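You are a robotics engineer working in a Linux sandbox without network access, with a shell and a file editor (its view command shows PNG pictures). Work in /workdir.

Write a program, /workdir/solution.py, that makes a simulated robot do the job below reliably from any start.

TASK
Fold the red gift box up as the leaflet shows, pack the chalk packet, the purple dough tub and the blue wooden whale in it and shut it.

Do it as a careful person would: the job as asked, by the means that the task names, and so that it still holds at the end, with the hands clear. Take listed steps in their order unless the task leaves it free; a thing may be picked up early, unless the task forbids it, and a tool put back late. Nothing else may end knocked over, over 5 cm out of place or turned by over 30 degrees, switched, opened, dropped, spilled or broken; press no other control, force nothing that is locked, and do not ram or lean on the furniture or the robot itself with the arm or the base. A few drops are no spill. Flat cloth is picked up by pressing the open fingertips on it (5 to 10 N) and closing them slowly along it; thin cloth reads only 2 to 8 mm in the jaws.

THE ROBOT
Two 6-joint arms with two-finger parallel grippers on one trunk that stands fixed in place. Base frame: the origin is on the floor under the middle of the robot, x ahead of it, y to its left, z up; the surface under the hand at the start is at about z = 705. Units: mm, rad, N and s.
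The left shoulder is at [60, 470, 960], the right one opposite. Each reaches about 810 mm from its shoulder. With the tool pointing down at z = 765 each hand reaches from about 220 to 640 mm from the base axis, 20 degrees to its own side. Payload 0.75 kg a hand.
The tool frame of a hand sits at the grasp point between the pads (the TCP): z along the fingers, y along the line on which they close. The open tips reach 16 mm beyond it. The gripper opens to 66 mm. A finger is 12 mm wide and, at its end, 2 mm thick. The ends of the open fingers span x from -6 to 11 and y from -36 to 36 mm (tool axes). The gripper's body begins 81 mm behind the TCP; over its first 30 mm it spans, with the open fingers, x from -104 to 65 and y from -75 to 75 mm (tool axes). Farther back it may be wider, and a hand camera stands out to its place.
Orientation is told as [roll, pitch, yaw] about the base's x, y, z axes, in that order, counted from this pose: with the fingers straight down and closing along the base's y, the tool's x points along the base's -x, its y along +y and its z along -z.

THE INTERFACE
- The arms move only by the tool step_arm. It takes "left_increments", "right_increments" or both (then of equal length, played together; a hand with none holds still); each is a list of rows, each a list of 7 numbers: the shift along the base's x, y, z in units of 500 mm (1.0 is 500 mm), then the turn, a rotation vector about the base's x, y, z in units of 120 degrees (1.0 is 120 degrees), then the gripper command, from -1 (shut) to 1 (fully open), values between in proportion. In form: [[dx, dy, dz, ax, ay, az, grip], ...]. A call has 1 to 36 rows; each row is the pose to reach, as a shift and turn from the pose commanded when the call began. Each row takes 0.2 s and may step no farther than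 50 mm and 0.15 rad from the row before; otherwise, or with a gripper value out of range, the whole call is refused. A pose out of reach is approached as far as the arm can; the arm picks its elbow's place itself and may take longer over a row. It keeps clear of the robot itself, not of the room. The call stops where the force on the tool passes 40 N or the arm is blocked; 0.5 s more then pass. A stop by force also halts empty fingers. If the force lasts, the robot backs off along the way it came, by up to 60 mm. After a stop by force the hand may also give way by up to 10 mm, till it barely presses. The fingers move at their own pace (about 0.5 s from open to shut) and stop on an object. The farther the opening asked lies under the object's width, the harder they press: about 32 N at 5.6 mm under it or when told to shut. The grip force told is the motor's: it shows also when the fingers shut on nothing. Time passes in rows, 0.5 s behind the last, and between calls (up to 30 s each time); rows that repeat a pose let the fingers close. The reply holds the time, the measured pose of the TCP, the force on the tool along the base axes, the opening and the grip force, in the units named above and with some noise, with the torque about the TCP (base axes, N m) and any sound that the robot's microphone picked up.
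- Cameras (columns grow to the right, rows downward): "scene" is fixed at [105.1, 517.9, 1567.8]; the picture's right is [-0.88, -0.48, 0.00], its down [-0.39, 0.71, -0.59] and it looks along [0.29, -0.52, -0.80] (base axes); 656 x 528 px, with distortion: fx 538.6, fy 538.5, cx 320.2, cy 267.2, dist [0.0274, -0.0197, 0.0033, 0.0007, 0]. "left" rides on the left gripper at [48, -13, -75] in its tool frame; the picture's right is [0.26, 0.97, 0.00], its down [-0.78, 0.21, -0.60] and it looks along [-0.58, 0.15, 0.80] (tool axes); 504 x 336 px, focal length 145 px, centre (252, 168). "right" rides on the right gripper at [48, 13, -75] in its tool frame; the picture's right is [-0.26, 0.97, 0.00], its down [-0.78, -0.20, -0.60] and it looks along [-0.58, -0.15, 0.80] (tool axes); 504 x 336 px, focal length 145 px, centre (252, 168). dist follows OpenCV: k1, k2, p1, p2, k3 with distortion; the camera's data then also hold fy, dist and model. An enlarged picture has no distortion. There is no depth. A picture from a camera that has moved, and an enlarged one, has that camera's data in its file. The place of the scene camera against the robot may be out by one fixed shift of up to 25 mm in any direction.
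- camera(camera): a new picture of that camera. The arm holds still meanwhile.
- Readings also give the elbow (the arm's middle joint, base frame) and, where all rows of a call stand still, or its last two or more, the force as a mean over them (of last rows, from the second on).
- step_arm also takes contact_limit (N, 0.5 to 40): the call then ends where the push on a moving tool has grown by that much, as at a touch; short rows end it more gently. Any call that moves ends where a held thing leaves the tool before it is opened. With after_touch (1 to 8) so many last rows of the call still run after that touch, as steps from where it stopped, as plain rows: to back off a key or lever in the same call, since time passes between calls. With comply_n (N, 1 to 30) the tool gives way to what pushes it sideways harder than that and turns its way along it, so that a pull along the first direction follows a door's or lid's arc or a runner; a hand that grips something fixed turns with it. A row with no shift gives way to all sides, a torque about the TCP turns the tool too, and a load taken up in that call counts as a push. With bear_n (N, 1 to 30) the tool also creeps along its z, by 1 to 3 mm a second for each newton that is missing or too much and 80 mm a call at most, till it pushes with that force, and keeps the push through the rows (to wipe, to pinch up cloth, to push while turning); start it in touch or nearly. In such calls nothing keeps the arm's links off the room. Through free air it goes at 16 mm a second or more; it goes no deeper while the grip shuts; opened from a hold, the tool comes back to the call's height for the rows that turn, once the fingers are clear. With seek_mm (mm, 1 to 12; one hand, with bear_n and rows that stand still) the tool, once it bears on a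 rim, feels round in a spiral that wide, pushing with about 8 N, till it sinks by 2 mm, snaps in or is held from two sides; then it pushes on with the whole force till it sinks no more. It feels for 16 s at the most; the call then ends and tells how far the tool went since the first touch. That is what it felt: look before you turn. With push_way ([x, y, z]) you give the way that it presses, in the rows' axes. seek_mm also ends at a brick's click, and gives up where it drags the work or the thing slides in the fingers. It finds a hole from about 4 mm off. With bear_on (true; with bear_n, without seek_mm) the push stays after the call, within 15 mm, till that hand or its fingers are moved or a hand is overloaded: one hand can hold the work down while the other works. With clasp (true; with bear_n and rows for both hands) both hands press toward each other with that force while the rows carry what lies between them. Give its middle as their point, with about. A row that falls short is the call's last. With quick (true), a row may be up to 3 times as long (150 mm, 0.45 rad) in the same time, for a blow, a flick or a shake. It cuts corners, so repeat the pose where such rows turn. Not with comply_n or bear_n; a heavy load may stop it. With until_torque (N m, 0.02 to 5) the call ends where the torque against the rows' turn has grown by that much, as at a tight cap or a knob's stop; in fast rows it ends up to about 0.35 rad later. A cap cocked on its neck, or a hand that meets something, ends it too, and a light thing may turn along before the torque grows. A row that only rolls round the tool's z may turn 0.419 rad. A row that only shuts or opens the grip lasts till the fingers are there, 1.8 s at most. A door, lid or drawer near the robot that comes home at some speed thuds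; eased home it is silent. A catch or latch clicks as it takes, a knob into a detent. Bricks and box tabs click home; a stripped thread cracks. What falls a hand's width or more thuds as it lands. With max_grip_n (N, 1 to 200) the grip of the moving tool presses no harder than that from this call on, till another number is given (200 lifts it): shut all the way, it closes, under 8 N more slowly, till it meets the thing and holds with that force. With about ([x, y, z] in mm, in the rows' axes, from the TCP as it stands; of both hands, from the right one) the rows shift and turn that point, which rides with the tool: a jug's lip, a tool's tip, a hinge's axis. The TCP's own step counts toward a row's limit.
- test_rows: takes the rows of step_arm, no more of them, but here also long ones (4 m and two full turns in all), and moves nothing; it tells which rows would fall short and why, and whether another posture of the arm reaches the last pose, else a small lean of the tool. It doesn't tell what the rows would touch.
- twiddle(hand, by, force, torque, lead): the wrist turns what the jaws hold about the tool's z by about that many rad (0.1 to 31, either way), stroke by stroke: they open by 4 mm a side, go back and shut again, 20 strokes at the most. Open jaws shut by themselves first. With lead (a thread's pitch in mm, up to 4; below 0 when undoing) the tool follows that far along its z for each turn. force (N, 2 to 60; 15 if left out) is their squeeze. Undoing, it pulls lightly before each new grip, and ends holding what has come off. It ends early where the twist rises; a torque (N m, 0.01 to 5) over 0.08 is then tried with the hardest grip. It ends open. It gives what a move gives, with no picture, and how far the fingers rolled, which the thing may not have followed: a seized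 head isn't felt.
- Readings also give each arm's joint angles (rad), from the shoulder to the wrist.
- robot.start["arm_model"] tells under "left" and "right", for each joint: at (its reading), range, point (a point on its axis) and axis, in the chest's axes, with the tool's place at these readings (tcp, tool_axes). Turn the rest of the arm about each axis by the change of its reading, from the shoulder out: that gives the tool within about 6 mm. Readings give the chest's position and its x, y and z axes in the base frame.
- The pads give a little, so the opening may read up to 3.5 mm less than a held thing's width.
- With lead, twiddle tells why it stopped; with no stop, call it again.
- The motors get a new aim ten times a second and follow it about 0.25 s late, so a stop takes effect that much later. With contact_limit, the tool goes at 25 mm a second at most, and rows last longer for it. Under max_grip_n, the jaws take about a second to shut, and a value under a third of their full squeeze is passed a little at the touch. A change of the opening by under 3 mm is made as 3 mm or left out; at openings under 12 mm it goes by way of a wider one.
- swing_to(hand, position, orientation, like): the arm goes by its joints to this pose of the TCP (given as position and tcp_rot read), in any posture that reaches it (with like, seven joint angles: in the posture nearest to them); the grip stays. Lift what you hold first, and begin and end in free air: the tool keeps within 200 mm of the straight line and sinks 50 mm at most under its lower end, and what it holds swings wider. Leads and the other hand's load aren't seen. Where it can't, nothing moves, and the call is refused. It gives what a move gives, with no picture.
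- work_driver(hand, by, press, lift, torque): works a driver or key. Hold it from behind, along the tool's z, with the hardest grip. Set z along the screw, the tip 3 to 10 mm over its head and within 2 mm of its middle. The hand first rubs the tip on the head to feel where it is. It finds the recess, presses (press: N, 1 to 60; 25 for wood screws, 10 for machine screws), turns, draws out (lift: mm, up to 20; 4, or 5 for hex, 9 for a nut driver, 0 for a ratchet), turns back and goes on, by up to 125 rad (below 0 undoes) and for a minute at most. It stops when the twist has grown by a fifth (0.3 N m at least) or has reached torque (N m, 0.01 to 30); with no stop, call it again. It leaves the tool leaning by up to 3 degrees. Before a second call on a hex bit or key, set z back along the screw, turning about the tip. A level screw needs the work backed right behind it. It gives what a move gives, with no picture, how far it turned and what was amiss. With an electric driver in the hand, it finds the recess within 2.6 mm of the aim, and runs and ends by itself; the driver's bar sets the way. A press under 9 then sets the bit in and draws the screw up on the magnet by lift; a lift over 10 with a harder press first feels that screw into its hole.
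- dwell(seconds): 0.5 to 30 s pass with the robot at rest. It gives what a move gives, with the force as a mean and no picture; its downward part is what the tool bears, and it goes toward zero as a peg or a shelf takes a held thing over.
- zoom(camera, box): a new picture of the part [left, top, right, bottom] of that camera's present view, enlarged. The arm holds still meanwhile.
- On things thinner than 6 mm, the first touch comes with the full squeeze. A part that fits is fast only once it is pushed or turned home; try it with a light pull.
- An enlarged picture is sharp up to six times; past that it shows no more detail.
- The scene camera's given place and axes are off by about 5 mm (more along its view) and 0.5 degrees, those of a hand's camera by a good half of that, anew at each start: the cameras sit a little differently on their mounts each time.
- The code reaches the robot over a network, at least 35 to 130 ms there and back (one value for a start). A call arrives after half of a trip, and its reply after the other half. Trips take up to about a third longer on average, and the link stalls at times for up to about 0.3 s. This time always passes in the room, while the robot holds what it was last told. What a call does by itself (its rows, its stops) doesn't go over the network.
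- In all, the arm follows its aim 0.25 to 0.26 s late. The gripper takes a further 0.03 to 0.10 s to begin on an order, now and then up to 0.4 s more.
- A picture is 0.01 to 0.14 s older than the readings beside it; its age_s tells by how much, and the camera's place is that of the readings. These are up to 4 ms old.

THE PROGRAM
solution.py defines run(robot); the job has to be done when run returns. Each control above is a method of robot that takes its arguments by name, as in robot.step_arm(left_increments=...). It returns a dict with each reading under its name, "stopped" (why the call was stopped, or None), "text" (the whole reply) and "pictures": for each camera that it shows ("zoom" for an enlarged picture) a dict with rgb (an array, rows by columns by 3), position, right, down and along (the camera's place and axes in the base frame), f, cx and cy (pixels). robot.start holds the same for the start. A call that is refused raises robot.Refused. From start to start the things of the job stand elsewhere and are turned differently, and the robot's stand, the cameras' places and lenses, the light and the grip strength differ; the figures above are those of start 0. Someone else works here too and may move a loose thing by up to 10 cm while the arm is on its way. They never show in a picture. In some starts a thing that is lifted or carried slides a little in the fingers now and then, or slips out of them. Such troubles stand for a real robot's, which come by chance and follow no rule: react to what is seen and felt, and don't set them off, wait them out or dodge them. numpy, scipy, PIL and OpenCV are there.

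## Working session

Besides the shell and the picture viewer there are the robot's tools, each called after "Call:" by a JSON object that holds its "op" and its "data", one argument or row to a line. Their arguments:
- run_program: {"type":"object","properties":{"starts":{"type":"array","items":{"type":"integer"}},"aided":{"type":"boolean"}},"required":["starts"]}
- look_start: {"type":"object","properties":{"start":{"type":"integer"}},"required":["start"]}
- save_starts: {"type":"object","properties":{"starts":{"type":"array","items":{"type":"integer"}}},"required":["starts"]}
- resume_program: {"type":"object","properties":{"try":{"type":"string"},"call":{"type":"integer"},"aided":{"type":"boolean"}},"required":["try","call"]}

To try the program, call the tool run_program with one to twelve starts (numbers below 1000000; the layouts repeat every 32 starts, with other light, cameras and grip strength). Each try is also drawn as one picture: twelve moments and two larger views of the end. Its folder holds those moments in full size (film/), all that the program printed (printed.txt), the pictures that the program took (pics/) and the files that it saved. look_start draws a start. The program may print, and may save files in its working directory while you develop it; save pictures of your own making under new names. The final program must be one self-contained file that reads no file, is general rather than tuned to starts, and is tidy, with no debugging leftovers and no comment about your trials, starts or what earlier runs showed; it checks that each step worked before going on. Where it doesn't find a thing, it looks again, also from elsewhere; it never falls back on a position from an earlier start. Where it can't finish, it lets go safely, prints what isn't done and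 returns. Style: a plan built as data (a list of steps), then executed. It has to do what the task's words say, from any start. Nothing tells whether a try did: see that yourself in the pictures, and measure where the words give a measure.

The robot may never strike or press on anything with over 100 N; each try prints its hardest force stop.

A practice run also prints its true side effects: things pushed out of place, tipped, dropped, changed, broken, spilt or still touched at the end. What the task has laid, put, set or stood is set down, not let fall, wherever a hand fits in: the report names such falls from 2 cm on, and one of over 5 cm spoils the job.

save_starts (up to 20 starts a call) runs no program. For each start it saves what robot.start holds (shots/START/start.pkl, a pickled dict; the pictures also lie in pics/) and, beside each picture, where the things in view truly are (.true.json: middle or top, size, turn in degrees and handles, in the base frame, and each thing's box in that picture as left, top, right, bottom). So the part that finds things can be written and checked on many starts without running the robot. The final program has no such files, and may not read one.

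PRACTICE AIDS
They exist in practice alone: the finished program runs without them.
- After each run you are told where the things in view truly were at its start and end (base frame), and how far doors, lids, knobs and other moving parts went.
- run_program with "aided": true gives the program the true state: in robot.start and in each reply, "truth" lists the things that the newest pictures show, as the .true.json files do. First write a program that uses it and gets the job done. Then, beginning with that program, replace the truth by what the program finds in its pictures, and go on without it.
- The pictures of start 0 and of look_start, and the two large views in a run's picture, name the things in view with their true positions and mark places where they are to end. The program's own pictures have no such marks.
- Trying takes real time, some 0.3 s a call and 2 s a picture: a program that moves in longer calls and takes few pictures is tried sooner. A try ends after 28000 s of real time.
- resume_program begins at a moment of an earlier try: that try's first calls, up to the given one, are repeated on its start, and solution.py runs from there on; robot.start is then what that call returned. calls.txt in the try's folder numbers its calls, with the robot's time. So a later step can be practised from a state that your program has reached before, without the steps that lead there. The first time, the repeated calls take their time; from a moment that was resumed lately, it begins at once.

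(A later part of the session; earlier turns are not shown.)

```bash
cd /workdir && cat src/i_skills.py
```

```text
# ---------------------------------------------------------------- the steps of folding

class Step:
    """A step of the plan. It has several variants; for each, tracks gives the poses of the hands that it needs."""

    variants, tries, moving = (1, -1), 4, ()

    def tracks(self, job, variant):
        return {job.left: self.poses(job.box, variant)}

    def eases(self, job, places, which):
        """How easy each variant would be with the box at these places."""
        return np.array([places.ease(self.tracks(job, variant), which, self.moving) for variant in self.variants])

    def will_do(self, job):
        """Whether the work can go on although the last try has not quite got there."""
        return False


class Bend(Step):
    """A step that is done once a panel is seen to stay at its goal."""

    def __init__(self, panel, goal, slack=10):
        self.panel, self.goal, self.slack = panel, goal, slack
        self.name = f'fold the {panel}'

    def bend(self, box):
        return box.bends[self.panel]

    def done(self, job):
        return self.bend(job.box) >= self.goal

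    def will_do(self, job):
        return self.bend(job.box) >= self.goal - self.slack


def plant(hand, pose, grip, aside=np.zeros(3)):
    """Set the fingertips down on the card."""
    if hand.fly(raised(shifted(pose, aside), 68), raised(pose, 8), within=1.2):
        raise Failed('the hand met something on its way down')
    hand.play([raised(pose, h) for h in (5, 3, 1.5, 0.5, 0, 0, 0, 0)], [0, 0, 0, 0, 0, 5, 11, 14], max_grip_n=grip)


def bear(hand, poses, force, **options):
    """Run through the poses while pressing the card to the table."""
    force = min(force, hand.most_push)
    stopped = hand.play(poses, force - 3, bear_n=force, push_way=[0, 0, -1], **options)
    if stopped and force > PIN:
        hand.most_push = force - 2      # with this arm's friction, so hard a push trips the force stop
    return stopped


def let_spring_back(hand, section):
    """Ease the jaws open round a flap and lift them off it."""
    e, h, roll = section.inner_tip(hand)
    gaps = np.linspace(hand.gap, OPEN, 2 + int((OPEN - hand.gap) / 9))
    rolls = np.linspace(roll, max(roll - 15, 15), len(gaps))
    hand.play([jaws(section.pose(e, h + 3, *at), told) for *at, told in
               zip([roll, roll, *rolls, rolls[-1]], [gaps[0], gaps[0], *gaps, OPEN], [hand.goal[2]] * 3 + [*gaps])])
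    hand.move(raised(hand.goal, 65))


class Crease(Bend):
    """One finger pins the card beside a crease while the other lifts the flap, a little farther with each stroke."""

    tries = 9

    def __init__(self, panel, goal, flap, most, inmost, slack=10, hold=30):
        super().__init__(panel, goal, slack)
        self.flap, self.most, self.inmost, self.hold = flap, most, inmost, hold

    def course(self, box):
        return self.flap.course(max(0.0, self.bend(box)) + (self.panel == 'front wall'), self.most, self.inmost)

    def poses(self, box, flip):
        section, (anchor, course) = box.section(self.panel, flip), self.course(box)
        gap = self.flap.jaw_gap(*course[0], anchor)
        closing = np.linspace(OPEN, gap, 3 + int(max(0, OPEN - gap) / 8))
        poses = [jaws(section.pose(anchor, CARD, SQUARE, max(gap, told)), told) for told in closing]
        for bend, roll in course[:1] * 2 + course + course[-1:] * 2:
            gap = max(CARD, self.flap.jaw_gap(bend, roll, anchor))
            poses.append(jaws(section.pose(anchor, CARD, roll, gap), max(0, gap - 8)))
        return poses

    def tracks(self, job, flip):
        """The coming stroke, and the last one."""
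        return {job.left: self.poses(job.box, flip)[::4] + self.poses(job.box.bent({self.panel: self.goal - 15}), flip)[-1:]}

    def lift_by_edge(self, hand, section, anchor, course):
        """A low flap hangs on the pad by friction alone. A light grip spares the pinning finger; the arm's pull adds to it."""
        rolls, gaps = [roll for _, roll in course], [self.flap.jaw_gap(*at, anchor) for at in course]
        pose = section.pose(anchor, CARD, rolls[0], OPEN)
        plant(hand, pose, 6.5, 14 * section.out)
        bear(hand, [pose] * 3, PIN)
        e, _, roll = section.inner_tip(hand)
        trim = rolls[0] - roll
        closing = np.arange(OPEN, gaps[0] - 11, -3.3)
        bear(hand, [jaws(section.pose(anchor, CARD, rolls[0] + trim, max(gaps[0] + anchor - e, told)), told)
                    for told in (OPEN, *closing, closing[-1])], PIN)
        if hand.squeeze > 2:
            rows = [(2.5, rolls[0], gaps[0]), (5, rolls[0], gaps[0]), *zip(np.linspace(6, 10, len(course)), rolls, gaps)]
            bear(hand, [jaws(section.pose(anchor - pull, CARD, roll, gap), gap - 10)
                        for pull, roll, gap in np.add(rows + rows[-1:], (0, trim, hand.gap - gaps[0]))], PIN)

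    def perform(self, job, flip):
        hand = job.left
        job.look_before(hand, self.poses(job.box, flip)[0])
        section, (anchor, course) = job.box.section(self.panel, flip), self.course(job.box)
        first, peak = course[0][0], course[-1][0]
        if peak - course[-1][1] < SLIDES and first < 30:
            self.lift_by_edge(hand, section, anchor, course)
        else:
            poses, grip = self.poses(job.box, flip), 11 if peak > 120 else 8
            plant(hand, poses[0], grip, 14 * section.out)
            bear(hand, poses, 1.9 * grip)
        if peak >= self.most:
            job.session.call('dwell', seconds=self.hold)
        let_spring_back(hand, section)
        job.expect({self.panel: max(first, set_after(peak))}, 15)
        job.expect({ear: job.box.bends[ear] for ear in offspring(self.panel)[1:] if 'ear' in ear}, 8)
        if self.panel == 'front wall':
            job.lock({'wall top': 45, 'inner wall': 37})    # from above, three bends in a row can't be told apart


class RaiseTop(Bend):
    """The outer finger slides under the inner wall, pinches the narrow wall top by its far crease, and rolls it up."""

    tries, ANCHOR = 6, -18
    # How far that fingertip has come in since the pinch, and its height over the pinning one.
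    ARC = np.array([(0, -2.2), (0.7, -1.9), (1.2, -0.7), (2, 0.6), (3, 1.9), (4.3, 3.1), (5.8, 4), (7.3, 4.5), (9, 4.6)])

    def __init__(self, panel, goal):
        super().__init__(panel, goal)
        self.strokes = 0

    def done(self, job):
        """One stroke may bend the inner wall instead, which looks the same."""
        return self.strokes >= 2 and super().done(job)

    def rolling(self, section, gap):
        tips = between_rows(self.ARC, 2) * (-1, 1) + (gap, 0)
        return [jaws(section.pose(self.ANCHOR - 4, CARD, min(24, heading(tip)), np.linalg.norm(tip)), 0) for tip in tips]

    def poses(self, box, flip):
        section = box.section('wall top', flip)
        under = zip([SQUARE, SQUARE, 0, 4, 8, 10, 10, 8, 5, 2, -2, -5], [OPEN, OPEN, *np.linspace(62, 29, 10)])
        return [section.pose(self.ANCHOR, CARD, *at) for at in under] + self.rolling(section, 25)[::16]

    def perform(self, job, flip):
        hand = job.left
        job.look_before(hand, self.poses(job.box, flip)[0])
        section, (*under, pinch, _) = job.box.section('wall top', flip), self.poses(job.box, flip)
        plant(hand, under[0], 12, 18 * section.out)
        if not bear(hand, under + [jaws(pinch, told) for told in (25, 21, 17, 13, 0, 0, 0)], PIN) and hand.gap > 13:
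            poses = self.rolling(section, hand.gap)
            bear(hand, poses[:1] * 2 + poses[:4], 26, max_grip_n=14)
            self.strokes += not bear(hand, poses[4:] + poses[-1:] * 2, 26, max_grip_n=25)
        let_spring_back(hand, section)
        job.expect({'wall top': 48}, 15)
        job.lock({'inner wall': job.box.bends['inner wall']})


class SweepEar(Bend):
    """Turn an ear inward, round a finger that stands in the corner."""

    grip, push, hold, back_to, rest = 12, 19, 0.5, 7, 72

    def poses(self, box, flip):
        return ear_poses(box, self.panel, flip)

    def stroke(self, hand, poses):
        return hand.path([poses[0], poses[0], *poses, (None, None, poses[-1][2] - 4), (None,)], swivel=0.08)

    def perform(self, job, flip):
        hand, side = job.left, PANELS[self.panel][0]
        job.look_before(hand, self.poses(job.box, flip)[0])
        poses = self.poses(job.box, flip)
        plant(hand, poses[0], self.grip)
        bear(hand, self.stroke(hand, poses), self.push)
        job.session.call('dwell', seconds=self.hold)
        off = hand.pose()[0] - poses[-1][0] + 4 * Z
        hand.move((poses[-1][0] + off,), (None,), *[shifted(pose, off) for pose in poses[:self.back_to - 1:-1]], swivel=0.12)
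        hand.move(raised(hand.goal, 70))
        job.expect({self.panel: self.rest}, 20)
        job.expect({side: job.box.bends[side]}, 7)


class TuckEar(SweepEar):
    """Draw a back ear on past square, so that the back wall will rise behind it."""

    grip, push, hold, back_to, rest = 30, 16, 30, 2, 92

    def poses(self, box, flip):
        return tuck_poses(box, self.panel, flip)

    def stroke(self, hand, poses):
        return poses[:1] * 2 + poses + poses[-1:] * 2


def front_bends(wall, top, inner, rest):
    """The bends of the front wall and the two panels on it, and of the sides and ears that it takes in."""
    return ({name: rest for name in PANELS if name.endswith(('side', 'front ear'))}
            | {'front wall': wall, 'wall top': top, 'inner wall': inner})


def inner_wall_point(wall, over, far):
    """(e, h) from the front crease of a point on the outside of the inner wall, which is bent over against the front wall."""
    return (np.array([0, CARD / 2]) + 51 * toward(wall)[:2] + 7 * toward(wall + min(85, 0.62 * over))[:2]
            + far * toward(wall + over)[:2] + CARD / 2 * toward(wall + over - 90)[:2])


class RollIn(Step):
    """Lever the front wall up over the ears by its inner wall, fold that down, and draw its two tabs into the floor."""

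    name, tries = 'roll the front wall over the ears and click it home', 5
    # The front wall's bend, and how far the inner wall is bent over.
    LEVER = [(70, 106), (83, 108)]
    # How far the inner wall is bent over, how far along it the inner finger bears, and the roll.
    FOLD = [(104, 36, -14), (115, 37, -6), (130, 39, 5), (143, 42, 10), (153, 44, 8)]
    # The inner fingertip's height and the gap. The finger rises, which helps the tabs over the floor.
    SQUEEZE = [(16, 22), (19, 16), (22, 12), (24, 12)]
    STATES = [front_bends(*bends) for bends in ((89.5, 82, 98, 89.5), (86, 80, 62, 89), (55, 52, 68, 83), (51, 48, 42, 82))]

    def __init__(self):
        self.doubled = False

    def lever(self, box, flip):
        """The way onto the inner wall, which presses it on the ears; or round it, if it is down already."""
        section, wall = box.section('front wall', flip), box.bends['front wall']
        if wall > 75:
            return [section.pose(-50, h, 0, OPEN) for h in (85, 70, 45, 20)]
        over = min(box.bends['wall top'] + box.bends['inner wall'], 150 - wall)
        bends = [(wall, at) for at in np.linspace(over - 22, 160 - wall, 6)] + self.LEVER
        return [section.pose(*inner_wall_point(*at, 36), -12, OPEN) for at in bends]

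    def fold(self, section):
        """The way on from there, with the outer finger behind the front wall."""
        tips = [(*inner_wall_point(90, over, far), roll) for over, far, roll in self.FOLD]
        return [section.pose(e, h, roll, -e / cosd(roll)) for e, h, roll in tips]

    def poses(self, box, flip):
        return self.lever(box, flip) + self.fold(box.section('front wall', flip))

    def done(self, job):
        return job.session.clicks >= 2

    def will_do(self, job):
        return self.doubled and job.box.bends['front wall'] > 82

    def draw_home(self, hand, section, grip):
        """Squeeze the two walls together, then slide down them with a lighter grip."""
        for h, gap in self.SQUEEZE:
            hand.move(jaws(section.pose(2 - gap, h, 8, gap), max(0, gap - 12)), (None,), step=2, max_grip_n=200)
        hand.move(jaws(section.pose(-8.5, 24, 0, 10), 0), (None,), step=2, swivel=0.05)
        hand.move(jaws(section.pose(-8.5, 24, -4, 10), 0), (None,), (None,), max_grip_n=grip)
        bear(hand, [hand.goal] * 12, 27)
        hand.reckon(27)
        self.doubled = hand.gap < 10.5

    def perform(self, job, flip):
        hand, sprung = job.left, job.box.bends['front wall'] <= 75
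        job.look_before(hand, job.box.section('front wall', flip).pose(-30, 20, 0, OPEN))
        section, lever = job.box.section('front wall', flip), self.lever(job.box, flip)
        fold = self.fold(section)
        hand.fly(raised(lever[0], 25), lever[0], within=1.5)
        hand.move(*lever[1:6], step=3, max_grip_n=30)
        if sprung:
            job.session.clicks = 0
            bear(hand, hand.path([*lever[6:], (None,)], step=2), 6)
            hand.reckon(3)
        fold = [pose for pose in fold[:-1] if pose[0][2] < hand.pose()[0][2] + 2] + fold[-1:]
        blocked = hand.move(*fold, step=2, swivel=0.05, contact_limit=20)
        for grip in (14, 18, 16):
            if not blocked and not self.done(job):
                hand.move(fold[-1], step=4)
                self.draw_home(hand, section, grip)
        hand.move(jaws(raised(hand.goal, 3), OPEN), (None,), (None,), (None,), max_grip_n=200)
        hand.move(raised(hand.goal, 80), step=10)
        if self.done(job):
            job.lock(self.STATES[0])
        else:
            job.tell_apart(job.overview(60, np.array([0, 180]), 400), self.STATES, 7)
            job.lock({'inner wall': job.box.bends['inner wall']})


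def lid_point(wall, lid, far):
    """(e, h) from the back crease of a point on the outside of the lid, this far from its own crease."""
    return (np.array([0, CARD / 2]) + 51 * toward(wall)[:2] + far * toward(wall + lid)[:2]
            + CARD / 2 * toward(wall + lid - 90)[:2])


class RaiseLid(Bend):
    """One hand tips the box by its front wall, so that the other can get under the lid and stand it up."""

    variants = [(holder, flip, lean, slide) for holder, leans, slides in (('left', (0,), (0, 60, 120)), ('right', (-35, 0, 35), (0,)))
                for flip in (1, -1) for lean in leans for slide in slides]
    # The box's tilt, the share of its slide toward the lifting hand, and that hand's e and h.
    COURSE = np.array([(20, 0, 215, 68), (20, 0, 160, 68), (8, 0, 158, 70), (-4, 0, *lid_point(23, 12, 118)),
                       (-6, 0.15, *lid_point(35, 19, 118)), (-6, 0.45, *lid_point(50, 28, 118)),
                       (-6, 0.75, *lid_point(63, 37, 118)), (-6, 1, *lid_point(76, 45, 118))])

    def hold(self, box, variant, tilt, share):
        _, flip, lean, slide = variant
        front = box.section('front wall', flip)
        pose = leaned(front.pose(-3.4, 14, 0, 0, 0), front.point(-3.4, 14), turn(front.out, lean))
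        return shifted(leaned(pose, front.point(1.5, 0), turn(box.axes[:, 0], tilt)), -front.out * share * slide)

    def tracks(self, job, variant):
        holder, lifter = (job.left, job.right)[::1 if variant[0] == 'left' else -1]
        back = job.box.section('back wall')
        axes = tool(heading(back.out) + 180, heading(back.out), 62)
        rows = between_rows(self.COURSE, 6)
        return {holder: [self.hold(job.box, variant, 0, 0)] + [self.hold(job.box, variant, *row[:2]) for row in rows],
                lifter: [(back.point(e + share * variant[3], h) - TIP * axes[:, 2], axes, 40)
                         for _, share, e, h in [(0, 0, 228, 68), *rows]]}

    def perform(self, job, variant):
        holder, lifter = self.tracks(job, variant)
        job.park(lifter)
        job.look_before(holder, self.hold(job.box, variant, 0, 0))
        holding, lifting = self.tracks(job, variant).values()
        job.take_wall(holder, holding[0], 25)
        back = job.box.axes[:, 1]
        job.approach(lifter, raised(shifted(lifting[0], 10 * back), 50))
        lifter.fly(lifting[0], within=3)
        holder.play([self.hold(job.box, variant, tilt, 0) for tilt in (*np.linspace(0, 20, 8), 20)])
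        if not play_together({holder: holding[1:] + holding[-1:], lifter: lifting[1:] + lifting[-1:]}):
            job.session.call('dwell', seconds=30)
            lifter.play(lifting[:18:-2])
        lifter.move(shifted(lifter.goal, 80 * back))
        holder.move(self.hold(job.box, variant, 0, 1))
        job.leave_wall(holder)
        job.box = job.box.placed(*job.box.at(0, variant[3])[:2], job.box.yaw)
        job.expect({'back wall': 45}, 15)
        job.expect({'lid': 13}, 5)
        job.park(job.right)
```

```bash
cd /workdir && cat src/l_job.py src/m_plan.py src/y_run.py src/f_fold.py
```

```text
# ---------------------------------------------------------------- the job

class Job:
    """The two hands, and what is known of the box, the presents and the room."""

    def __init__(self, robot):
        self.session = Session(robot)
        self.left, self.right = Hand(self.session, 'left'), Hand(self.session, 'right')
        self.box = self.room = None
        self.doubts = {}        # how far each bend may be off (degrees)
        self.places = {}        # where each present was last seen, and its yaw
        self.surveyed = False   # whether the box has been seen whole since it was last touched

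    # ---- getting about

    @property
    def safe_height(self):
        return max(TABLE + 50, self.box.top if self.box else 0) + 45

    def over(self, hand, pose):
        return hand.arm.pulled_in(raised(pose, max(0, self.safe_height - fingertips(pose)[2])))

    def approach(self, hand, pose):
        """Bring an empty hand to a pose from above."""
        if fingertips(hand.pose())[2] < self.safe_height - 10:
            hand.move(self.over(hand, hand.goal))
        if hand.gap < OPEN - 2:
            hand.move((None, None, OPEN), (None,), (None,), max_grip_n=200)
        hand.swing(self.over(hand, pose))
        if fingertips(pose)[2] < self.safe_height and hand.fly(hand.arm.pulled_in(pose)):
            raise Failed('the hand met something on its way down')

    def park(self, hand):
        spot = np.array([330, 1.1 * hand.arm.shoulder[1], TABLE + 320])
        if np.linalg.norm(hand.pose()[0] - spot) > 40:
            self.approach(hand, (spot, DOWN))

    def make_way_for(self, hand):
        self.park(self.right if hand is self.left else self.left)

    def look_at(self, hand, point, yaws, distance, slants=()):
        self.approach(hand, lookout(hand, self.room, point, yaws, distance, slants))

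    # ---- keeping track of the box

    def expect(self, bends, doubt):
        self.box = self.box.bent(bends)
        self.doubts |= dict.fromkeys(bends, doubt)

    def lock(self, bends):
        """Take note of creases that can no longer move."""
        self.box = self.box.bent(bends)
        self.doubts = {name: doubt for name, doubt in self.doubts.items() if name not in bends}

    def refit(self, box, cam, spread, least_share):
        """Fit the box to a picture, and keep the result if enough of its edges bear it out."""
        box, covariance, share = fit_box(box, cam, spread, self.doubts)
        if share > least_share:
            self.box = box
            left = np.maximum(2.5, 1.5 * np.sqrt(np.diag(covariance)[6:]))
            self.doubts = {name: min(doubt, new, 8) for (name, doubt), new in zip(self.doubts.items(), left)}
        return share > least_share

    def rescan(self, box, cam, fresh, least_share):
        """Search a picture for bends that have just changed, given with their doubts, and then fit the whole box."""
        for name, doubt in fresh.items():
            box = fit_box(box, cam, [4, 4, 1, 0.2, 0.2, 1.5], {other: 3 for other in self.doubts if other != name})[0]
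            box = box.bent({name: scan_bend(box, cam, name, doubt)})
        return self.refit(box, cam, [4, 4, 2, 0.3, 0.3, 1.5], least_share)

    def survey(self):
        """Find the box and its bends from high above it, looking wider and from elsewhere if need be."""
        fresh, yaws = {name: doubt for name, doubt in self.doubts.items() if doubt > 10}, np.array([0, 180])
        for reach, swivel, turned, distance in ((40, 10, 0, 420), (160, 40, 0, 460), (260, 180, 70, 460), (260, 180, -70, 460)):
            cam = self.overview(reach, turned + yaws, distance, [*fresh] if reach < 100 else [])
            box = locate_box(self.box, cam, reach, self.box.yaw + np.arange(-swivel, swivel + 1, 5))[0]
            if self.rescan(box, cam, fresh, 0.8 - reach / 1500):
                break
        else:
            raise Failed('the box is not to be seen')
        # Seen from over the box's middle, a low panel at its side looks like a flat one.
        unsure = {name: doubt for name, doubt in fresh.items()
                  if self.doubts[name] > 5 or reach > 100 or PANELS[name][2][0] and self.box.bends[name] < 60}
        if unsure:
            self.rescan(self.box, self.overview(40, yaws + 50, 330, [*unsure], 1), unsure, 0.7)
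        self.box, self.surveyed = self.box.placed(*self.box.origin[:2], self.box.yaw), True

    def overview(self, reach, yaws, distance, panels=(), across=0):
        """A picture of the box, from over its middle or from beyond the outer edges of some panels."""
        corners = np.vstack(self.box.corners())
        middle = (corners.min(0) + corners.max(0)) / 2
        if panels:
            outer = np.mean([SAMPLES[name][0].mean(0) + 60 * PANELS[name][2] for name in panels], 0)
            x, y, z = self.box.local(middle)
            point = self.box.at(x + across * (outer[0] - x), min(outer[1], self.box.local(corners)[:, 1].max() + 30), z)
        self.look_at(self.left, point if panels else middle, self.box.yaw + yaws, distance)
        return self.left.view(corners + reach * np.sign(corners - middle) * (1, 1, 0))

    def tell_apart(self, cam, states, doubt):
        """Take the box to be in that one of some states which fits a picture best. Gives it, and the share of edges found."""
        fits = []
        for bends in states:
            box = locate_box(self.box.bent(bends), cam, 60, self.box.yaw + np.arange(-15, 16, 5))[0]
            fits.append((*fit_box(box, cam, [4, 4, 2, 0.3, 0.3, 1.5], {}), bends))
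        box, _, share, bends = max(fits, key=lambda fit: fit[2])
        self.box = box.placed(*box.origin[:2], box.yaw)
        self.expect(bends, doubt)
        return bends, share

    def look_before(self, hand, pose):
        """Look at the box from just above where the hand is going, so that the arm's errors cancel."""
        self.surveyed = False
        self.approach(hand, raised(pose, 110))
        cam = hand.view()
        if not self.refit(self.box, cam, [3, 3, 2, 0.3, 0.3, 0.7], 0.65):
            self.doubts = dict.fromkeys(self.doubts, 10)
            if not self.refit(self.box, cam, [5, 5, 2, 0.3, 0.3, 1.5], 0.5):
                raise Failed('the box is not where it was')

    # ---- keeping track of the presents

    def on_ground(self, place):
        """The point of the box's floor, the tray's floor or the table under a place."""
        return np.r_[place[:2], TABLE + (CARD if self.box.holds(place) else TRAY_FLOOR * self.room.in_tray(place))]

    def find(self, present):
        """Look for a present where it was last, then farther round, then in the box and in the tray."""
        last = self.places[present.name][0]
        for point, reach, yaws in ((last, 110, (0, 180)), (last, 220, (90, -90)), (self.box.origin, 220, (45, -135)),
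                                   (self.room.tray[0], 260, (45, -135))):
            hand, point = self.left if point[1] > 0 else self.right, self.on_ground(point)
            self.make_way_for(hand)
            self.look_at(hand, point, yaws, 200 + reach)
            cam = hand.view(point + block(*[(-reach - 40, reach + 40)] * 2, 0, 0))
            seen = present.find(cam, point, reach, self.room.is_open)
            if seen:
                self.places[present.name] = self.on_ground(seen[0]), seen[1]
                return
        raise Failed(f'the {present.name} is not to be seen')

    # ---- moving the box

    def take_wall(self, hand, pose, force):
        if hand.fly(jaws(shifted(pose, -55 * pose[1][:, 2]), 38), jaws(pose, 38), within=1.5):
            raise Failed('the hand met something on its way down')
        hand.move((None, None, 0), (None,), (None,), max_grip_n=force)
        if not 1 < hand.gap < 14:
            raise Failed('the hand has missed the wall')

    def leave_wall(self, hand):
        hand.move((None, None, 34), (None,), (None,))
        hand.move(shifted(hand.goal, -60 * hand.goal[1][:, 2]))

    def handles(self, box):
        """Poses by which the box can be moved: holding a side that stands, or else pressing on its floor."""
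        sides = [name for name in ('left side', 'right side') if box.bends[name] > 60]
        if not sides:
            return [Section(box.at(0, y), box.axes[:, axis], Z, flip).pose(0, CARD, 0, OPEN, 0)
                    for y, axis in ((40, 0), (40, 1)) for flip in (1, -1)]
        return [box.section(name, flip).pose(*(26 * toward(box.bends[name])[:2]), box.bends[name] - 90, 0, 0)
                for name in sides for flip in (1, -1)]

    def move_box(self, route):
        """Slide the box along the route, as far as one hold can take it. True if that is about all the way."""
        hand = self.left
        tracks = list(zip(*[self.handles(self.box.placed(*place)) for place in route]))

        def range_of(index):
            eases = [float(ease_of(hand, self.room, *stacked(tracks[index][:n + 1]))) for n in range(len(route))]
            clear = self.box.distance(on_hand(BODY, *tracks[index][0][:2])).min() > 5
            return clear, sum(ease > 0.2 for ease in eases), eases[-1] if eases[-1] > 0.2 else eases[0]

        index = max(range(len(tracks)), key=range_of)
        count = max(2, range_of(index)[1])
        self.look_before(hand, tracks[index][0])
        first = self.handles(self.box)[index]
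        track = [shifted(pose, first[0] - tracks[index][0][0]) for pose in tracks[index][:count]]
        if first[2] == OPEN:
            plant(hand, first, 8)
            bear(hand, hand.path([first, *track, track[-1]], step=8), 12)
            hand.move(raised(jaws(hand.pose(), OPEN), 40))
        else:
            self.take_wall(hand, first, 20)
            hand.move(*[raised(pose, 1) for pose in track], (None,), step=12, swivel=0.06)
            self.leave_wall(hand)
        moved = self.box.placed(*route[count - 1])
        self.places |= {name: (moved.at(*self.box.local(place)), yaw + moved.yaw - self.box.yaw)
                        for name, (place, yaw) in self.places.items() if self.box.holds(place)}
        self.box = moved
        return count >= len(route) - 1

    def make_room(self, step, later):
        """Move the box till the hands can do this step, and give the variant that they do most easily."""
        arrived = True
        for moves in range(6):
            places = Places(self.box, self.room, False)
            eases = step.eases(self, places, [places.here])[:, 0]
            if max(eases) > 0.55 - 0.1 * moves and arrived:
                break
            handles = self.handles(self.box)
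            route = find_route(self.box, self.room, [{self.left: [pose]} for pose in handles], handles[0][2] < OPEN,
                               [partial(other.eases, self) for other in (step, *later[:7])])
            if len(route) < 2:
                break
            arrived = self.move_box(route)
            self.survey()
        if max(eases) < 0.05:
            raise Failed('there is no place where the hands can do it')
        return step.variants[int(np.argmax(eases))]

    # ---- getting to know the place

    def calibrate(self, hand, first, point, box, trust):
        pictures = [first]
        for pose in calibration_poses(hand.arm, point):
            if is_clear(self.room, pose):
                hand.fly(pose)
                pictures.append(hand.picture())
        box, agreeing = calibrate(hand.arm, pictures, box, trust)
        hand.goal = (*hand.pose(), OPEN)
        return box, agreeing, pictures

    def find_blank(self):
        """Find the flat blank, and learn the left arm's errors from it. Gives the pictures taken."""
        for x, y, yaw in ((400, 280, 0), (400, 280, 180), (380, 100, 90), (380, 480, -90)):
            point = np.array([x, y, TABLE])
            self.look_at(self.left, point, (yaw,), 460)
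            first = self.left.picture()
            box, cover = locate_box(Box(point, np.eye(3)), self.left.arm.camera(first), 280, np.arange(0, 360, 6))
            if cover > 0.4:
                point = np.clip(box.origin, (350, 250, 0), (450, 400, TABLE))
                box, agreeing, pictures = self.calibrate(self.left, first, point, box, 40)
                if agreeing >= 4:
                    self.box = box
                    return pictures
        raise Failed('the flat box is not to be seen')

    def find_presents(self):
        """Find the tray and what lies in it. Gives the tray and the pictures taken."""
        hand, pictures, point = self.right, [], np.array([420, -150, TABLE + TRAY_FLOOR])
        for yaw, reach in ((90, 260), (90, 200), (-90, 260), (0, 260), (180, 260)):
            self.look_at(hand, point, (yaw,), 440)
            pictures.append(hand.picture(point + block((-reach, reach), (-reach, reach), 0, 0)))
            cam = hand.arm.camera(pictures[-1])
            tub = TUB.find(cam, point, reach)
            if tub and np.linalg.norm(tub[0] - point) < 40:
                found = {present: present.find(cam, tub[0], 125) for present in (CHALK, TUB, WHALE)}
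                if all(found.values()):
                    self.places = {present.name: place for present, place in found.items()}
                    return find_tray(cam, tub[0]), pictures
            point = tub[0] if tub else point
        raise Failed('the presents are not to be seen')

    def look_round(self):
        self.park(self.right)
        pictures = self.find_blank()
        for y, yaw in ((420, 0), (130, 0), (480, -90)):
            self.look_at(self.left, np.array([520, y, TABLE]), (yaw,), 440)
            pictures.append(self.left.picture())
        cams = [self.left.arm.camera(picture) for picture in pictures]
        self.survey()
        self.park(self.left)
        end = min((self.box.at(0, y) for y in (-110, 230)), key=lambda point: point[1])
        self.look_at(self.right, end, (90, -90), 420)
        pictures = self.calibrate(self.right, self.right.picture(), end, self.box, 5)[2]
        tray, more = self.find_presents()
        self.room = Room(cams + [self.right.arm.camera(picture) for picture in pictures + more], self.box, tray)
        self.park(self.right)

    # ---- working through the plan

    def let_go(self):
        """Open both hands and lift them clear."""
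        for hand in (self.left, self.right):
            if fingertips(hand.pose())[2] < self.safe_height - 10:
                if hand.gap > 25 and hand.squeeze > 4:
                    hand.touch(fingertips(hand.pose())[2] - TABLE)
                hand.move(jaws(hand.pose(), min(OPEN, hand.gap + 20)), (None,), (None,), max_grip_n=200)
                hand.move(self.over(hand, hand.goal))
        self.park(self.right)

    def carry_out(self, step, later):
        """Try a step till it is seen to be done."""
        tries, mishaps, trouble = 0, 0, Failed('it has not worked in several tries')
        while True:
            if not self.surveyed:
                self.survey()
            spent = tries >= step.tries or mishaps > 4
            if step.done(self) or spent and step.will_do(self):
                return
            if spent:
                raise trouble
            try:
                variant = self.make_room(step, later)
                self.surveyed = False
                step.perform(self, variant)
                tries += 1
            except Failed as why:
                mishaps, trouble, self.surveyed = mishaps + 1, why, False
                self.let_go()

# ---------------------------------------------------------------- the plan

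def make_plan(box):
    """The steps in the leaflet's order. The flap is creased less than the wings, since its spring holds the lid shut."""
    sides = ('right', 'left') if box.axes[0, 0] > 0 else ('left', 'right')
    side, wing = Flap(51.5), Flap(43)
    return [
        *[Crease(f'{name} side', 72, side, most=160, inmost=-25) for name in sides],
        *[SweepEar(f'{name} {end} ear', 58) for end in ('front', 'back') for name in sides],
        Crease('inner wall', 34, Flap(50.5), most=95, inmost=-3, hold=0.5),
        RaiseTop('wall top', 43),
        Crease('front wall', 45, Flap(58), most=92, inmost=-23),
        *[Crease(f'{name} side', 79, side, most=97, inmost=-30) for name in sides],
        RollIn(),
        *[Crease(f'{name} lid wing', 90, wing, most=160, inmost=-30, slack=4) for name in sides],
        Crease('lid flap', 60, wing, most=118, inmost=-30, slack=6, hold=0.5),
        *[TuckEar(f'{name} back ear', 86, slack=4) for name in sides],
        RaiseLid('back wall', 30),
        Pack(CHALK, (-34, 0), 90),
        Pack(TUB, (34, 39), 90),
        Pack(WHALE, (33, -19), 0),
        Shut(),
    ]


def run(robot):
    job, to_do = Job(robot), None
    try:
        job.look_round()
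        to_do = make_plan(job.box)
        while to_do:
            job.carry_out(to_do[0], to_do[1:])
            to_do.pop(0)
        print('The box is folded, packed and shut.')
    except Failed as why:
        print(f'Stopped, since {why}. Not done:', ', '.join(step.name for step in to_do) if to_do else 'the whole job')
    try:
        job.let_go()
        job.park(job.left)
    except Failed as why:
        print(f'The hands could not be taken clear, since {why}.')
# ---------------------------------------------------------------- folding

TAPER = 0.093       # the pads lean apart behind their tips by this much per mm
SQUARE = -1.5       # roll at which one tip is on the card and the other just over the table
FLUSH = -2.4        # roll at which both touch
FULL_ROLL = 47.0
SLIDES = 42.0       # a flap bent this much more than the roll slides up the pad
PIN = 21.0          # force that pins the card (N)


def set_after(peak):
    """The bend that a crease keeps once it has been bent this far."""
    return max(0.0, 0.6 * (peak - 17))


class Flap:
    """A panel seen along its crease. A narrow strip between two creases may come before it and takes half the bend."""

    def __init__(self, length, strip=0.0):
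        self.length, self.strip = length, strip

    def point(self, bend, share=1.0):
        """The point of its outer face at this share of its length."""
        along, normal = np.array([cosd(bend), sind(bend)]), np.array([sind(bend), -cosd(bend)])
        root = self.strip * np.array([cosd(bend / 2), sind(bend / 2)]) + (0, CARD / 2)
        return root + share * self.length * along + CARD / 2 * normal

    def jaw_gap(self, bend, roll, anchor):
        """The gap at which the outer finger meets it while the inner one stands at anchor."""
        across, up = np.array([cosd(roll), sind(roll)]), np.array([-sind(roll), cosd(roll)])
        edge, normal = self.point(bend) - (anchor, CARD), np.array([sind(bend), -cosd(bend)])
        return edge @ (across - TAPER * up) if bend < roll + 85 else (edge @ normal) / (across @ normal)

    def course(self, bend, most, inmost):
        """Where the inner finger stands, and the (bend, roll) by which the outer one lifts it as far as it can.

        A low flap's edge sticks on the pad and rises with the roll; a steep one slides and can be shut in the jaws."""
        e, h = self.point(bend)
        anchor = max(inmost, e - TAPER * h - OPEN + 4)
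        roll = FLUSH if bend < 6 else SQUARE
        held_at, course = (self.point(bend) - (anchor, CARD)) @ (-sind(roll), cosd(roll)), [(bend, roll)]
        while bend - roll < SLIDES and roll < FULL_ROLL and bend < most:
            bend += 3
            edge = self.point(bend) - (anchor, CARD)
            roll = min(FULL_ROLL, heading(edge) - math.degrees(math.asin(held_at / np.linalg.norm(edge))))
            course.append((bend, roll))
        while bend - roll >= SLIDES and bend < most:
            bend = min(most, bend + 5)
            roll = min(roll + 3.5, FULL_ROLL, heading(self.point(bend, 0.75) - (anchor, CARD)))
            course.append((bend, roll))
        return anchor, course


def ear_poses(box, name, flip, most=140):
    """One finger stands inside the corner, where it backs the side, and the other sweeps the ear round against it."""
    side, _, out, _ = PANELS[name]
    inward, ahead = -box.axes @ PANELS[side][2], box.axes @ out
    anchor = np.array([17.0, -30.0])
    foot = box.at(PANELS[side][1][0], PANELS[name][1][1], CARD) + anchor[0] * inward + anchor[1] * ahead
    overhang = 50 * cosd(box.bends[side]) - 30 * sind(min(0, box.bends[name]))
    swings = np.arange(25, 70)
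    clear = anchor[0] - (OPEN + 4) * sind(swings) + 19 * cosd(swings) < -overhang - 8
    first = swings[np.argmax(clear)] if clear.any() else swings[-1]
    tips = [anchor + OPEN * np.array([-sind(first), cosd(first)])]
    for bend in np.linspace(0, most, 15):
        radius = 28 + 4 * bend / 140
        tips.append(radius * np.array([sind(bend), cosd(bend)]) + CARD / 2 * np.array([-cosd(bend), sind(bend)]))
    return [Section(foot, unit(u * inward + v * ahead), box.axes[:, 2], flip).pose(0, 0, 3.5, min(OPEN, math.hypot(u, v)))
            for u, v in tips - anchor]


def tuck_poses(box, name, flip, most=121):
    """One finger stands on the back wall, and the other draws the ear in toward it."""
    side, _, out, _ = PANELS[name]
    inward, ahead = -box.axes @ PANELS[side][2], box.axes @ out
    anchor = np.array([72.0, 25.0])
    foot = box.at(PANELS[side][1][0], PANELS[name][1][1], CARD) + anchor[0] * inward + anchor[1] * ahead
    tips = [40 * np.array([sind(bend), cosd(bend)]) for bend in np.linspace(22, most, 14)]
    return [Section(foot, unit(u * inward + v * ahead), box.axes[:, 2], flip).pose(0, 0, 5, math.hypot(u, v))
            for u, v in tips - anchor]
```

```bash
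cd /workdir && cat src/h_place.py dev.py x_rtrace.py full.py; cat brief.sh last.sh
```

```text
# ---------------------------------------------------------------- where the box must stand for a step

def both_sides(points):
    return np.array([(x, side * y, z) for x, y, z in points for side in (1, -1)], float)


# Points on the outside of an open hand, in tool axes.
FINGERS = both_sides([(2, 36, 16), (15, 55, -30), (-15, 55, -30)])
BODY = both_sides([(0, 62, -55), (18, 76, -72), (-18, 76, -72), (0, 76, -98), (0, 30, -72), (64, 28, -71), (64, 28, -93),
                   (-75, 24, -95), (-115, 24, -95), (-115, 24, -135), (35, 35, -200), (-35, 35, -200)])


def on_hand(points, p, r):
    return p[..., None, :] + points @ np.swapaxes(r, -1, -2)


def is_clear(room, pose):
    """Whether an open hand has room at a pose, as far as is known."""
    return room is None or room.clearance(on_hand(np.vstack([FINGERS, BODY]), *pose[:2])).min() > 15


def stacked(poses):
    return np.array([pose[0] for pose in poses]), np.array([pose[1] for pose in poses])


def ease_of(hand, room, p, r):
    """How easily a hand follows paths that run along the last axis: 0 is at the limit of its reach or room, 1 is at ease."""
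    on_table = np.where(p[..., 2] < TABLE + 30, np.minimum(p[..., 0] - room.front, room.LEFT - p[..., 1]), np.inf).min(-1)
    clear = room.clearance(on_hand(np.vstack([FINGERS, BODY]), p, r)).min((-1, -2))
    return np.min([hand.arm.margins(p, r) / 0.2, clear / 25, on_table / 20], 0)


class Places:
    """A grid of places (x, y, yaw) to which the box could be moved, with the one where it stands."""

    STRIDE = np.array([20, 20, 15])
    EFFORT = np.array([1, 1, 3])    # of one stride each way

    def __init__(self, box, room, may_turn):
        self.box, self.room = box, room
        here = np.array([*box.origin[:2], box.yaw])
        low = np.minimum(np.ceil(((230, -60) - here[:2]) / self.STRIDE[:2]), 0).astype(int)
        high = np.maximum(((600, 620) - here[:2]) // self.STRIDE[:2], 0).astype(int)
        grid = np.mgrid[low[0]:high[0] + 1, low[1]:high[1] + 1, :24 if may_turn else 1]
        self.shape = grid.shape[1:]
        self.all = here + grid.reshape(3, -1).T * self.STRIDE
        self.here = np.ravel_multi_index((*-low, 0), self.shape)
        self.turns = Rotation.from_euler('z', self.all[:, 2:] - box.yaw, degrees=True).as_matrix()

    def carried(self, points, which):
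        """Where points that go with the box would be at these places."""
        origins = np.c_[self.all[which, :2], np.full(len(which), self.box.origin[2])]
        return (points - self.box.origin) @ np.swapaxes(self.turns[which], 1, 2) + origins[:, None]

    def seen_from(self, points, which):
        """Where fixed points would be against the box as it stands, were it at these places."""
        origins = np.c_[self.all[which, :2], np.full(len(which), self.box.origin[2])]
        return (points - origins[:, None]) @ self.turns[which] + self.box.origin

    def ease(self, tracks, which, moving=()):
        """How easily the hands follow their tracks, which go with the box, at these places."""
        eases = []
        for hand, poses in tracks.items():
            p, r = stacked(poses[:-1:max(1, len(poses) // 5)] + poses[-1:])
            eases.append(np.minimum(ease_of(hand, self.room, self.carried(p, which), self.turns[which, None] @ r),
                                    self.box.distance(on_hand(BODY, p, r), moving).min() / 8))
        return np.min(eases, 0)

    def crowding(self):
        """By how much (mm) the box comes too near to other things, and to the table's edge, at each place."""
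        which, frames = np.arange(len(self.all)), self.box.frames()
        outline = np.vstack(self.box.corners() + [SAMPLES[name][0][4::12] @ frames[name][0].T + frames[name][1] for name in PANELS])
        middles = self.carried(np.array([self.box.origin, self.box.at(0, 90)]), which)
        corners = self.carried(self.box.corners(['floor'])[0], which)
        return np.maximum(0, [32 - self.room.clearance(self.carried(outline, which)).min(1),
                              np.maximum(self.room.front + 85 - middles[..., 0].min(1),
                                         (self.room.front + 10 - corners[..., 0].min(1)) / 4)])

    def costs(self, toll):
        """The cost of the cheapest way to each place, given the toll for passing each."""
        lengths = np.linalg.norm(np.moveaxis(np.mgrid[-1:2, -1:2, -1:2], 0, -1) * self.EFFORT, axis=-1)
        cost = np.full(self.shape, np.inf)
        cost.flat[self.here] = 0
        for _ in range(60):
            fenced = np.pad(cost, ((1, 1), (1, 1), (0, 0)), constant_values=np.inf)
            nearest = grey_erosion(fenced, structure=-lengths, mode='wrap')[1:-1, 1:-1]
            cost = np.minimum(cost, nearest + toll.reshape(self.shape))
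        return cost.ravel()

    def route(self, cost, to):
        """The cheapest way from here to a place, as a list of places."""
        route = [to]
        while route[0] != self.here:
            apart = self.all - self.all[route[0]]
            apart = np.c_[apart[:, :2], wrap(apart[:, 2])] / self.STRIDE
            near = np.flatnonzero((np.abs(apart).max(1) < 1.5) & (cost < cost[route[0]]))
            route.insert(0, near[np.argmin(cost[near] + np.linalg.norm(apart[near] * self.EFFORT, axis=1))])
        return route


def find_route(box, room, handles, may_turn, wants):
    """A way for the box to a place that suits the first of the wants, and those after it too if possible.

    The handles are the ways to take hold of it; each want rates places."""
    places = Places(box, room, may_turn)
    near, over = places.crowding()
    crowding = near / 8 + over / 3
    toll = np.where((near <= max(10, near[places.here])) & (over <= max(70, over[places.here])), crowding, np.inf)
    which = np.flatnonzero(np.isfinite(toll))
    held = np.max([places.ease(tracks, which) for tracks in handles], 0)
    toll[which] += np.where(held > min(0.3, held[which == places.here][0] - 0.1), 3 * np.maximum(0, 1 - held), np.inf)
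    cost = places.costs(toll)
    which = np.flatnonzero(np.isfinite(cost))
    worth, lasting = -cost[which] / 60 - crowding[which] / 4, 1.0
    for index, want in enumerate(wants):
        ease = want(places, which).max(0)
        if index == 0:
            worth += 12 * np.minimum(ease, 0.6) + 3 * np.minimum(ease, 1.3)
        else:
            lasting = np.minimum(lasting, np.clip(ease - 0.4, 0, 0.8))
            worth += 0.5 * lasting
        keep = np.argsort(-worth)[:500]
        which, worth, lasting = which[keep], worth[keep], np.broadcast_to(lasting, ease.shape)[keep]
    return places.all[places.route(cost, which[0])]


# ---- development harness
import pickle, os, sys
np.set_printoptions(precision=1,suppress=True,linewidth=200)
_LOG=[]
def log(*a):
    if not _LOG: _LOG.append(open('log.txt','w'))
    print(*a,file=_LOG[0],flush=True)
class _P(pickle.Pickler):
    def persistent_id(s,o):
        if isinstance(o,type) and o.__module__==Session.__module__: return o.__name__
        if o is DEV.get('robot',0): return 'ROBOT'
class _U(pickle.Unpickler):
    def persistent_load(s,n): return DEV['robot'] if n=='ROBOT' else globals()[n]
DEV={'truth':{},'fresh':set(),'calls':0}
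def _note(r):
    if r.get('truth'): DEV['fresh']=set()
    for t in r.get('truth',[]) or []:
        k=t['name'].replace('red gift box','').strip() or 'box';DEV['truth'][k]=t;DEV['fresh'].add(k)
_call0=Session.call
def _call(s,name,**kw):
    DEV['calls']+=1
    r=_call0(s,name,**kw);_note(r)
    if 'left_position' in r:
        s.last={k:v for k,v in r.items() if k not in('pictures','truth')}
        extra=[l for l in r['text'].split('\n') if not re.match(r'(time|(left|right)(_position|_tcp_rot|_ft_force|_wrist_torque|_finger_gap|_gripper_force|_joint|_elbow|_mean force| joints)|chest|stopped|truth|stops so far)',l) and l.strip()]
        st=r['stopped'] and r['stopped'].replace('the force on the tool ','').split('(the read')[0].replace('the commanded pose is now the measured one','C=M').replace('(left hand): ','').replace('stopped in ','')
        if extra or (st and 'as much as' not in st): log('  call',DEV['calls'],name,st,extra or '')
    return r
Session.call=_call
def mark(job,tag=''):
    os.makedirs('st',exist_ok=True)
    if job.room is not None and job.room.clear.dtype!='f4': job.room.clear=job.room.clear.astype('f4')
    room,job.room=job.room,None
    if room is not None and not os.path.exists('st/room.pkl'): _P(open('st/room.pkl','wb')).dump(room)
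    _P(open('st/%d.pkl'%DEV['calls'],'wb')).dump((job,{k:v for k,v in DEV.items() if k!='robot'}));job.room=room;log('== mark',DEV['calls'],tag)
def restore(robot,f):
    DEV['robot']=robot;job,d=_U(open('/workdir/runs/'+f+'.pkl','rb')).load();DEV.update(d);_note(robot.start)
    for h in(job.left,job.right): h.__dict__.setdefault('most_push',27)
    job.room=_U(open('/workdir/runs/'+f.split('/')[0]+'/st/room.pkl','rb')).load();return job
def begin(robot): DEV['robot']=robot;_note(robot.start)
def truebox():
    truth=DEV['truth'];b=truth['box'];c=np.array(b['centre'])
    M={'back wall':(0,76.6),'front wall':(0,-76.6),'right side':(91.5,0),'left side':(-91.5,0)}
    F={'lid':(0,127.6),'lid flap':(0,270.7),'right lid wing':(87,199.3),'left lid wing':(-87,199.3)}
    if all(abs(truth[k]['now'])<2 for k in('lid','back wall') if k in truth): M.update(F)
    A=[(0,0)];B=[c[:2]]
    for k,v in M.items():
        if k in DEV['fresh']: A+=[v];B+=[truth[k]['pivot'][:2]]
    A=np.array(A)@[1,1j];B=np.array(B)@[1,1j]
    r=np.sum((B-B.mean())*np.conj(A-A.mean()))+5000*np.exp(1j*np.radians(b['yaw']));r/=abs(r);t=B.mean()-r*A.mean()
    return Box([t.real,t.imag,705],turn(Z,np.degrees(np.angle(r))),{k:truth[k]['now'] for k in PANELS if k in truth})
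def short(k): return ''.join(w[0] for w in k.split())
def tstate():
    T=DEV['truth'];b=T['box']
    return ' '.join('%s=%.0f'%(short(k),t['now']) for k,t in sorted(T.items()) if k in PANELS and k in DEV['fresh'] and abs(t['now'])>0.9)+' @%d,%d,%d y%d t%d'%(*b['centre'],b['yaw'],b['tilt'])+('' if 'box' in DEV['fresh'] else ' STALE')
_fit0=fit_box
def fit_box(*a):
    r=_fit0(*a);DEV['share']=r[2];return r
_refit0=Job.refit
def _refit(j,box,cam,spread,least):
    before=dict(j.doubts);prior=j.box;ok=_refit0(j,box,cam,spread,least);kind='S' if spread[0]>3 else 'l'
    os.makedirs('looks',exist_ok=True);T=truebox() if 'box' in DEV['truth'] else None
    pickle.dump(dict(cam={k:v for k,v in cam.items() if k!='red'},truth=T and T.__dict__,fresh=set(DEV['fresh']),prior=prior.__dict__,doubts=before,kind=kind,got=j.box.__dict__),open('looks/%03d.pkl'%DEV['calls'],'wb'))
    b=j.box;out=[]
    for k in PANELS:
        t=T.bends[k] if T and k in DEV['fresh'] else None
        if before.get(k,0)>6.5 or t is not None and abs(t-b.bends[k])>5: out.append('%s=%.0f/%s'%(short(k),b.bends[k],'?' if t is None else '%.0f'%t))
    log(' ',kind,DEV['calls'],'%.2f'%DEV['share'],'' if ok else 'REJECT','%d,%d/%d'%(*b.origin[:2],b.yaw),T and (b.origin-T.origin).round().astype(int),*out,('TILT %d'%DEV['truth']['box']['tilt'] if T and DEV['truth']['box']['tilt']>2 else ''))
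    return ok
Job.refit=_refit
_room0=Job.make_room
def _room(j,step,later):
    try: v=_room0(j,step,later)
    except Failed as e: log(' ROOM',e);raise
    P=Places(j.box,j.room,False);log(' try',v,'ease %.1f'%step.eases(j,P,[P.here]).max(),*(np.round(step.course(j.box)[1])[[0,-1],0] if isinstance(step,Crease) else ()));return v
Job.make_room=_room
_move0=Job.move_box
def _move(j,route): log(' move',route[0].round(),route[-1].round(),len(route));return _move0(j,route)
Job.move_box=_move
_go0=Job.let_go
def _go(j): log(' MISHAP',DEV['calls'],sys.exc_info()[1]);_go0(j)
Job.let_go=_go
def work(j,first=0,last=None):
    plan=make_plan(DEV.setdefault("box0",j.box))
    for i in range(first,last or len(plan)):
        mark(j,'%d %s t%d'%(i,plan[i].name,j.session.last['time']))
        try: j.carry_out(plan[i],plan[i+1:])
        except Failed as e: log('FAILED',e);break
    else: mark(j,'end')
    if 'box' in DEV['truth']: log(tstate())
_choose0=Pack.choose
def _choose(s,j):
    r=_choose0(s,j);z=r[1][1][:,2];log(' carry',r[0].name,'lean %.0f roll %.0f'%(np.degrees(np.arcsin(z[0])),np.degrees(np.arcsin(z[1]))),r[2].round(),r[3].round());return r
Pack.choose=_choose
_pf0=Present.find
def _pf(s,cam,centre,reach,allowed=None):
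    r=_pf0(s,cam,centre,reach,allowed);t=DEV['truth'].get(s.name) if s.name in DEV['fresh'] else None
    if reach>30 or not r: log('  f',DEV['calls'],short(s.name),reach,r and (r[0][:2].round(),round(r[1])),t and ((np.array(t['centre'])-(r[0] if r else 0)).round(),round(t['yaw']),round(t['tilt'])))
    return r
Present.find=_pf
_insp0=Shut.inspect
def _insp(s,j):
    global fit_box
    keep,got=fit_box,[]
    def spy(box,cam,*a): r=keep(box,cam,*a);got.append((r[2],cam));return r
    prior=j.box;fit_box=spy
    try: _insp0(s,j)
    finally: fit_box=keep
    T=truebox() if 'box' in DEV['truth'] else None;os.makedirs('looks',exist_ok=True)
    pickle.dump(dict(cam={k:v for k,v in got[0][1].items() if k!='red'},truth=T and T.__dict__,prior=prior.__dict__,got=j.box.__dict__,kind='I'),open('looks/I%03d.pkl'%DEV['calls'],'wb'))
    log(' inspect',DEV['calls'],*['%.2f'%g[0] for g in got],s.shut,T and tstate())
Shut.inspect=_insp
_tell0=Job.tell_apart
def _tell(s,cam,states,doubt):
    r=_tell0(s,cam,states,doubt);log(' told',states.index(r[0]),'%.2f'%r[1],'box' in DEV['truth'] and tstate());return r
Job.tell_apart=_tell
_perf0=RollIn.perform
def _perf(s,j,v):
    base=Session.call
    trace(j,('front wall','wall top','inner wall','left front ear','right front ear'))
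    try: _perf0(s,j,v)
    finally: Session.call=base
RollIn.perform=_perf
def run(robot):
    begin(robot);j=Job(robot)
    try: j.look_round()
    except Failed as e: log('FAILED',e);return
    work(j)
    j.let_go();j.park(j.left)
#!/bin/bash
# brief.sh RUN [from] : one line a step, with the panel's estimate/truth after each look
python3 - "$@" <<'P'
import sys,glob,re
for d in sorted(glob.glob('/workdir/runs/%s*'%sys.argv[1])):
    print('####',d.split('/')[-1]);out=[];key=None;first=int(sys.argv[2]) if len(sys.argv)>2 else 0;on=first==0
    for l in open(d+'/log.txt'):
        l=re.sub(r' +',' ',l.strip())
        m=re.match(r'== mark (\d+) (\d+) (.*) t(\d+)',l)
        if m:
            on=int(m[2])>=first;name=m[3].replace('fold the ','');key=''.join(w[0] for w in name.split());keys=[key]+(['iw'] if key=='wt' else [])
            if m[3].startswith('roll') or m[3].startswith('click'): keys=['fw','wt','iw']
            if on: out.append('\n%s@%s %s:'%(m[2],m[1],key[:5]))
        elif not on or key is None:
            if on and ('FAIL' in l or 'REJ' in l): out.append(l[:60])
        elif re.match(r'[Sl] \d',l):
            t=l.split();v=[x.split('=')[1] if len(keys)==1 else x for x in t if x.split('=')[0] in keys]
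            if 'REJECT' in l: out.append('REJ'+t[0]+t[2])
            elif t[0]=='S': out.append(','.join(v) or '.')
            if 'TILT' in l: out.append('TILT')
        elif l.startswith('try'): out.append('|'+re.sub(r'try (.*) ease (\S+).*',r'e\2',l))
        elif l.startswith('move'): out.append('>'+','.join(re.findall(r'-?\d+',l.split('] [')[1])[:3]))
        elif l.startswith('call'):
            out.append('~' if 'left the tool' in l else '['+re.sub(r'call (\d+) \w+ (None )?',r'\1 ',l).replace('passed its limit at ','')[:70]+']')
        elif l.startswith('f '): out.append('f' if 'None' not in l.split('(')[0] else 'f-')
        elif l.startswith('carry'): out.append(' '.join(l.split()[1:6]))
        elif l.startswith('== mark'): out.append('\n'+l[8:])
        elif re.match(r'\d+ s[tw] tips',l): pass
        elif 'None' not in l: out.append('{'+l[:170]+'}')
    print(' '.join(out).replace(' \n','\n').strip())
    p=[l for l in open(d+'/printed.txt').read().splitlines() if l.strip()]
    if p: print('PRINTED',p[-3:])
P
#!/bin/bash
cat $(ls -d /workdir/runs/* | sort -V | tail -1)/log.txt | cut -c1-${1:-150}
```

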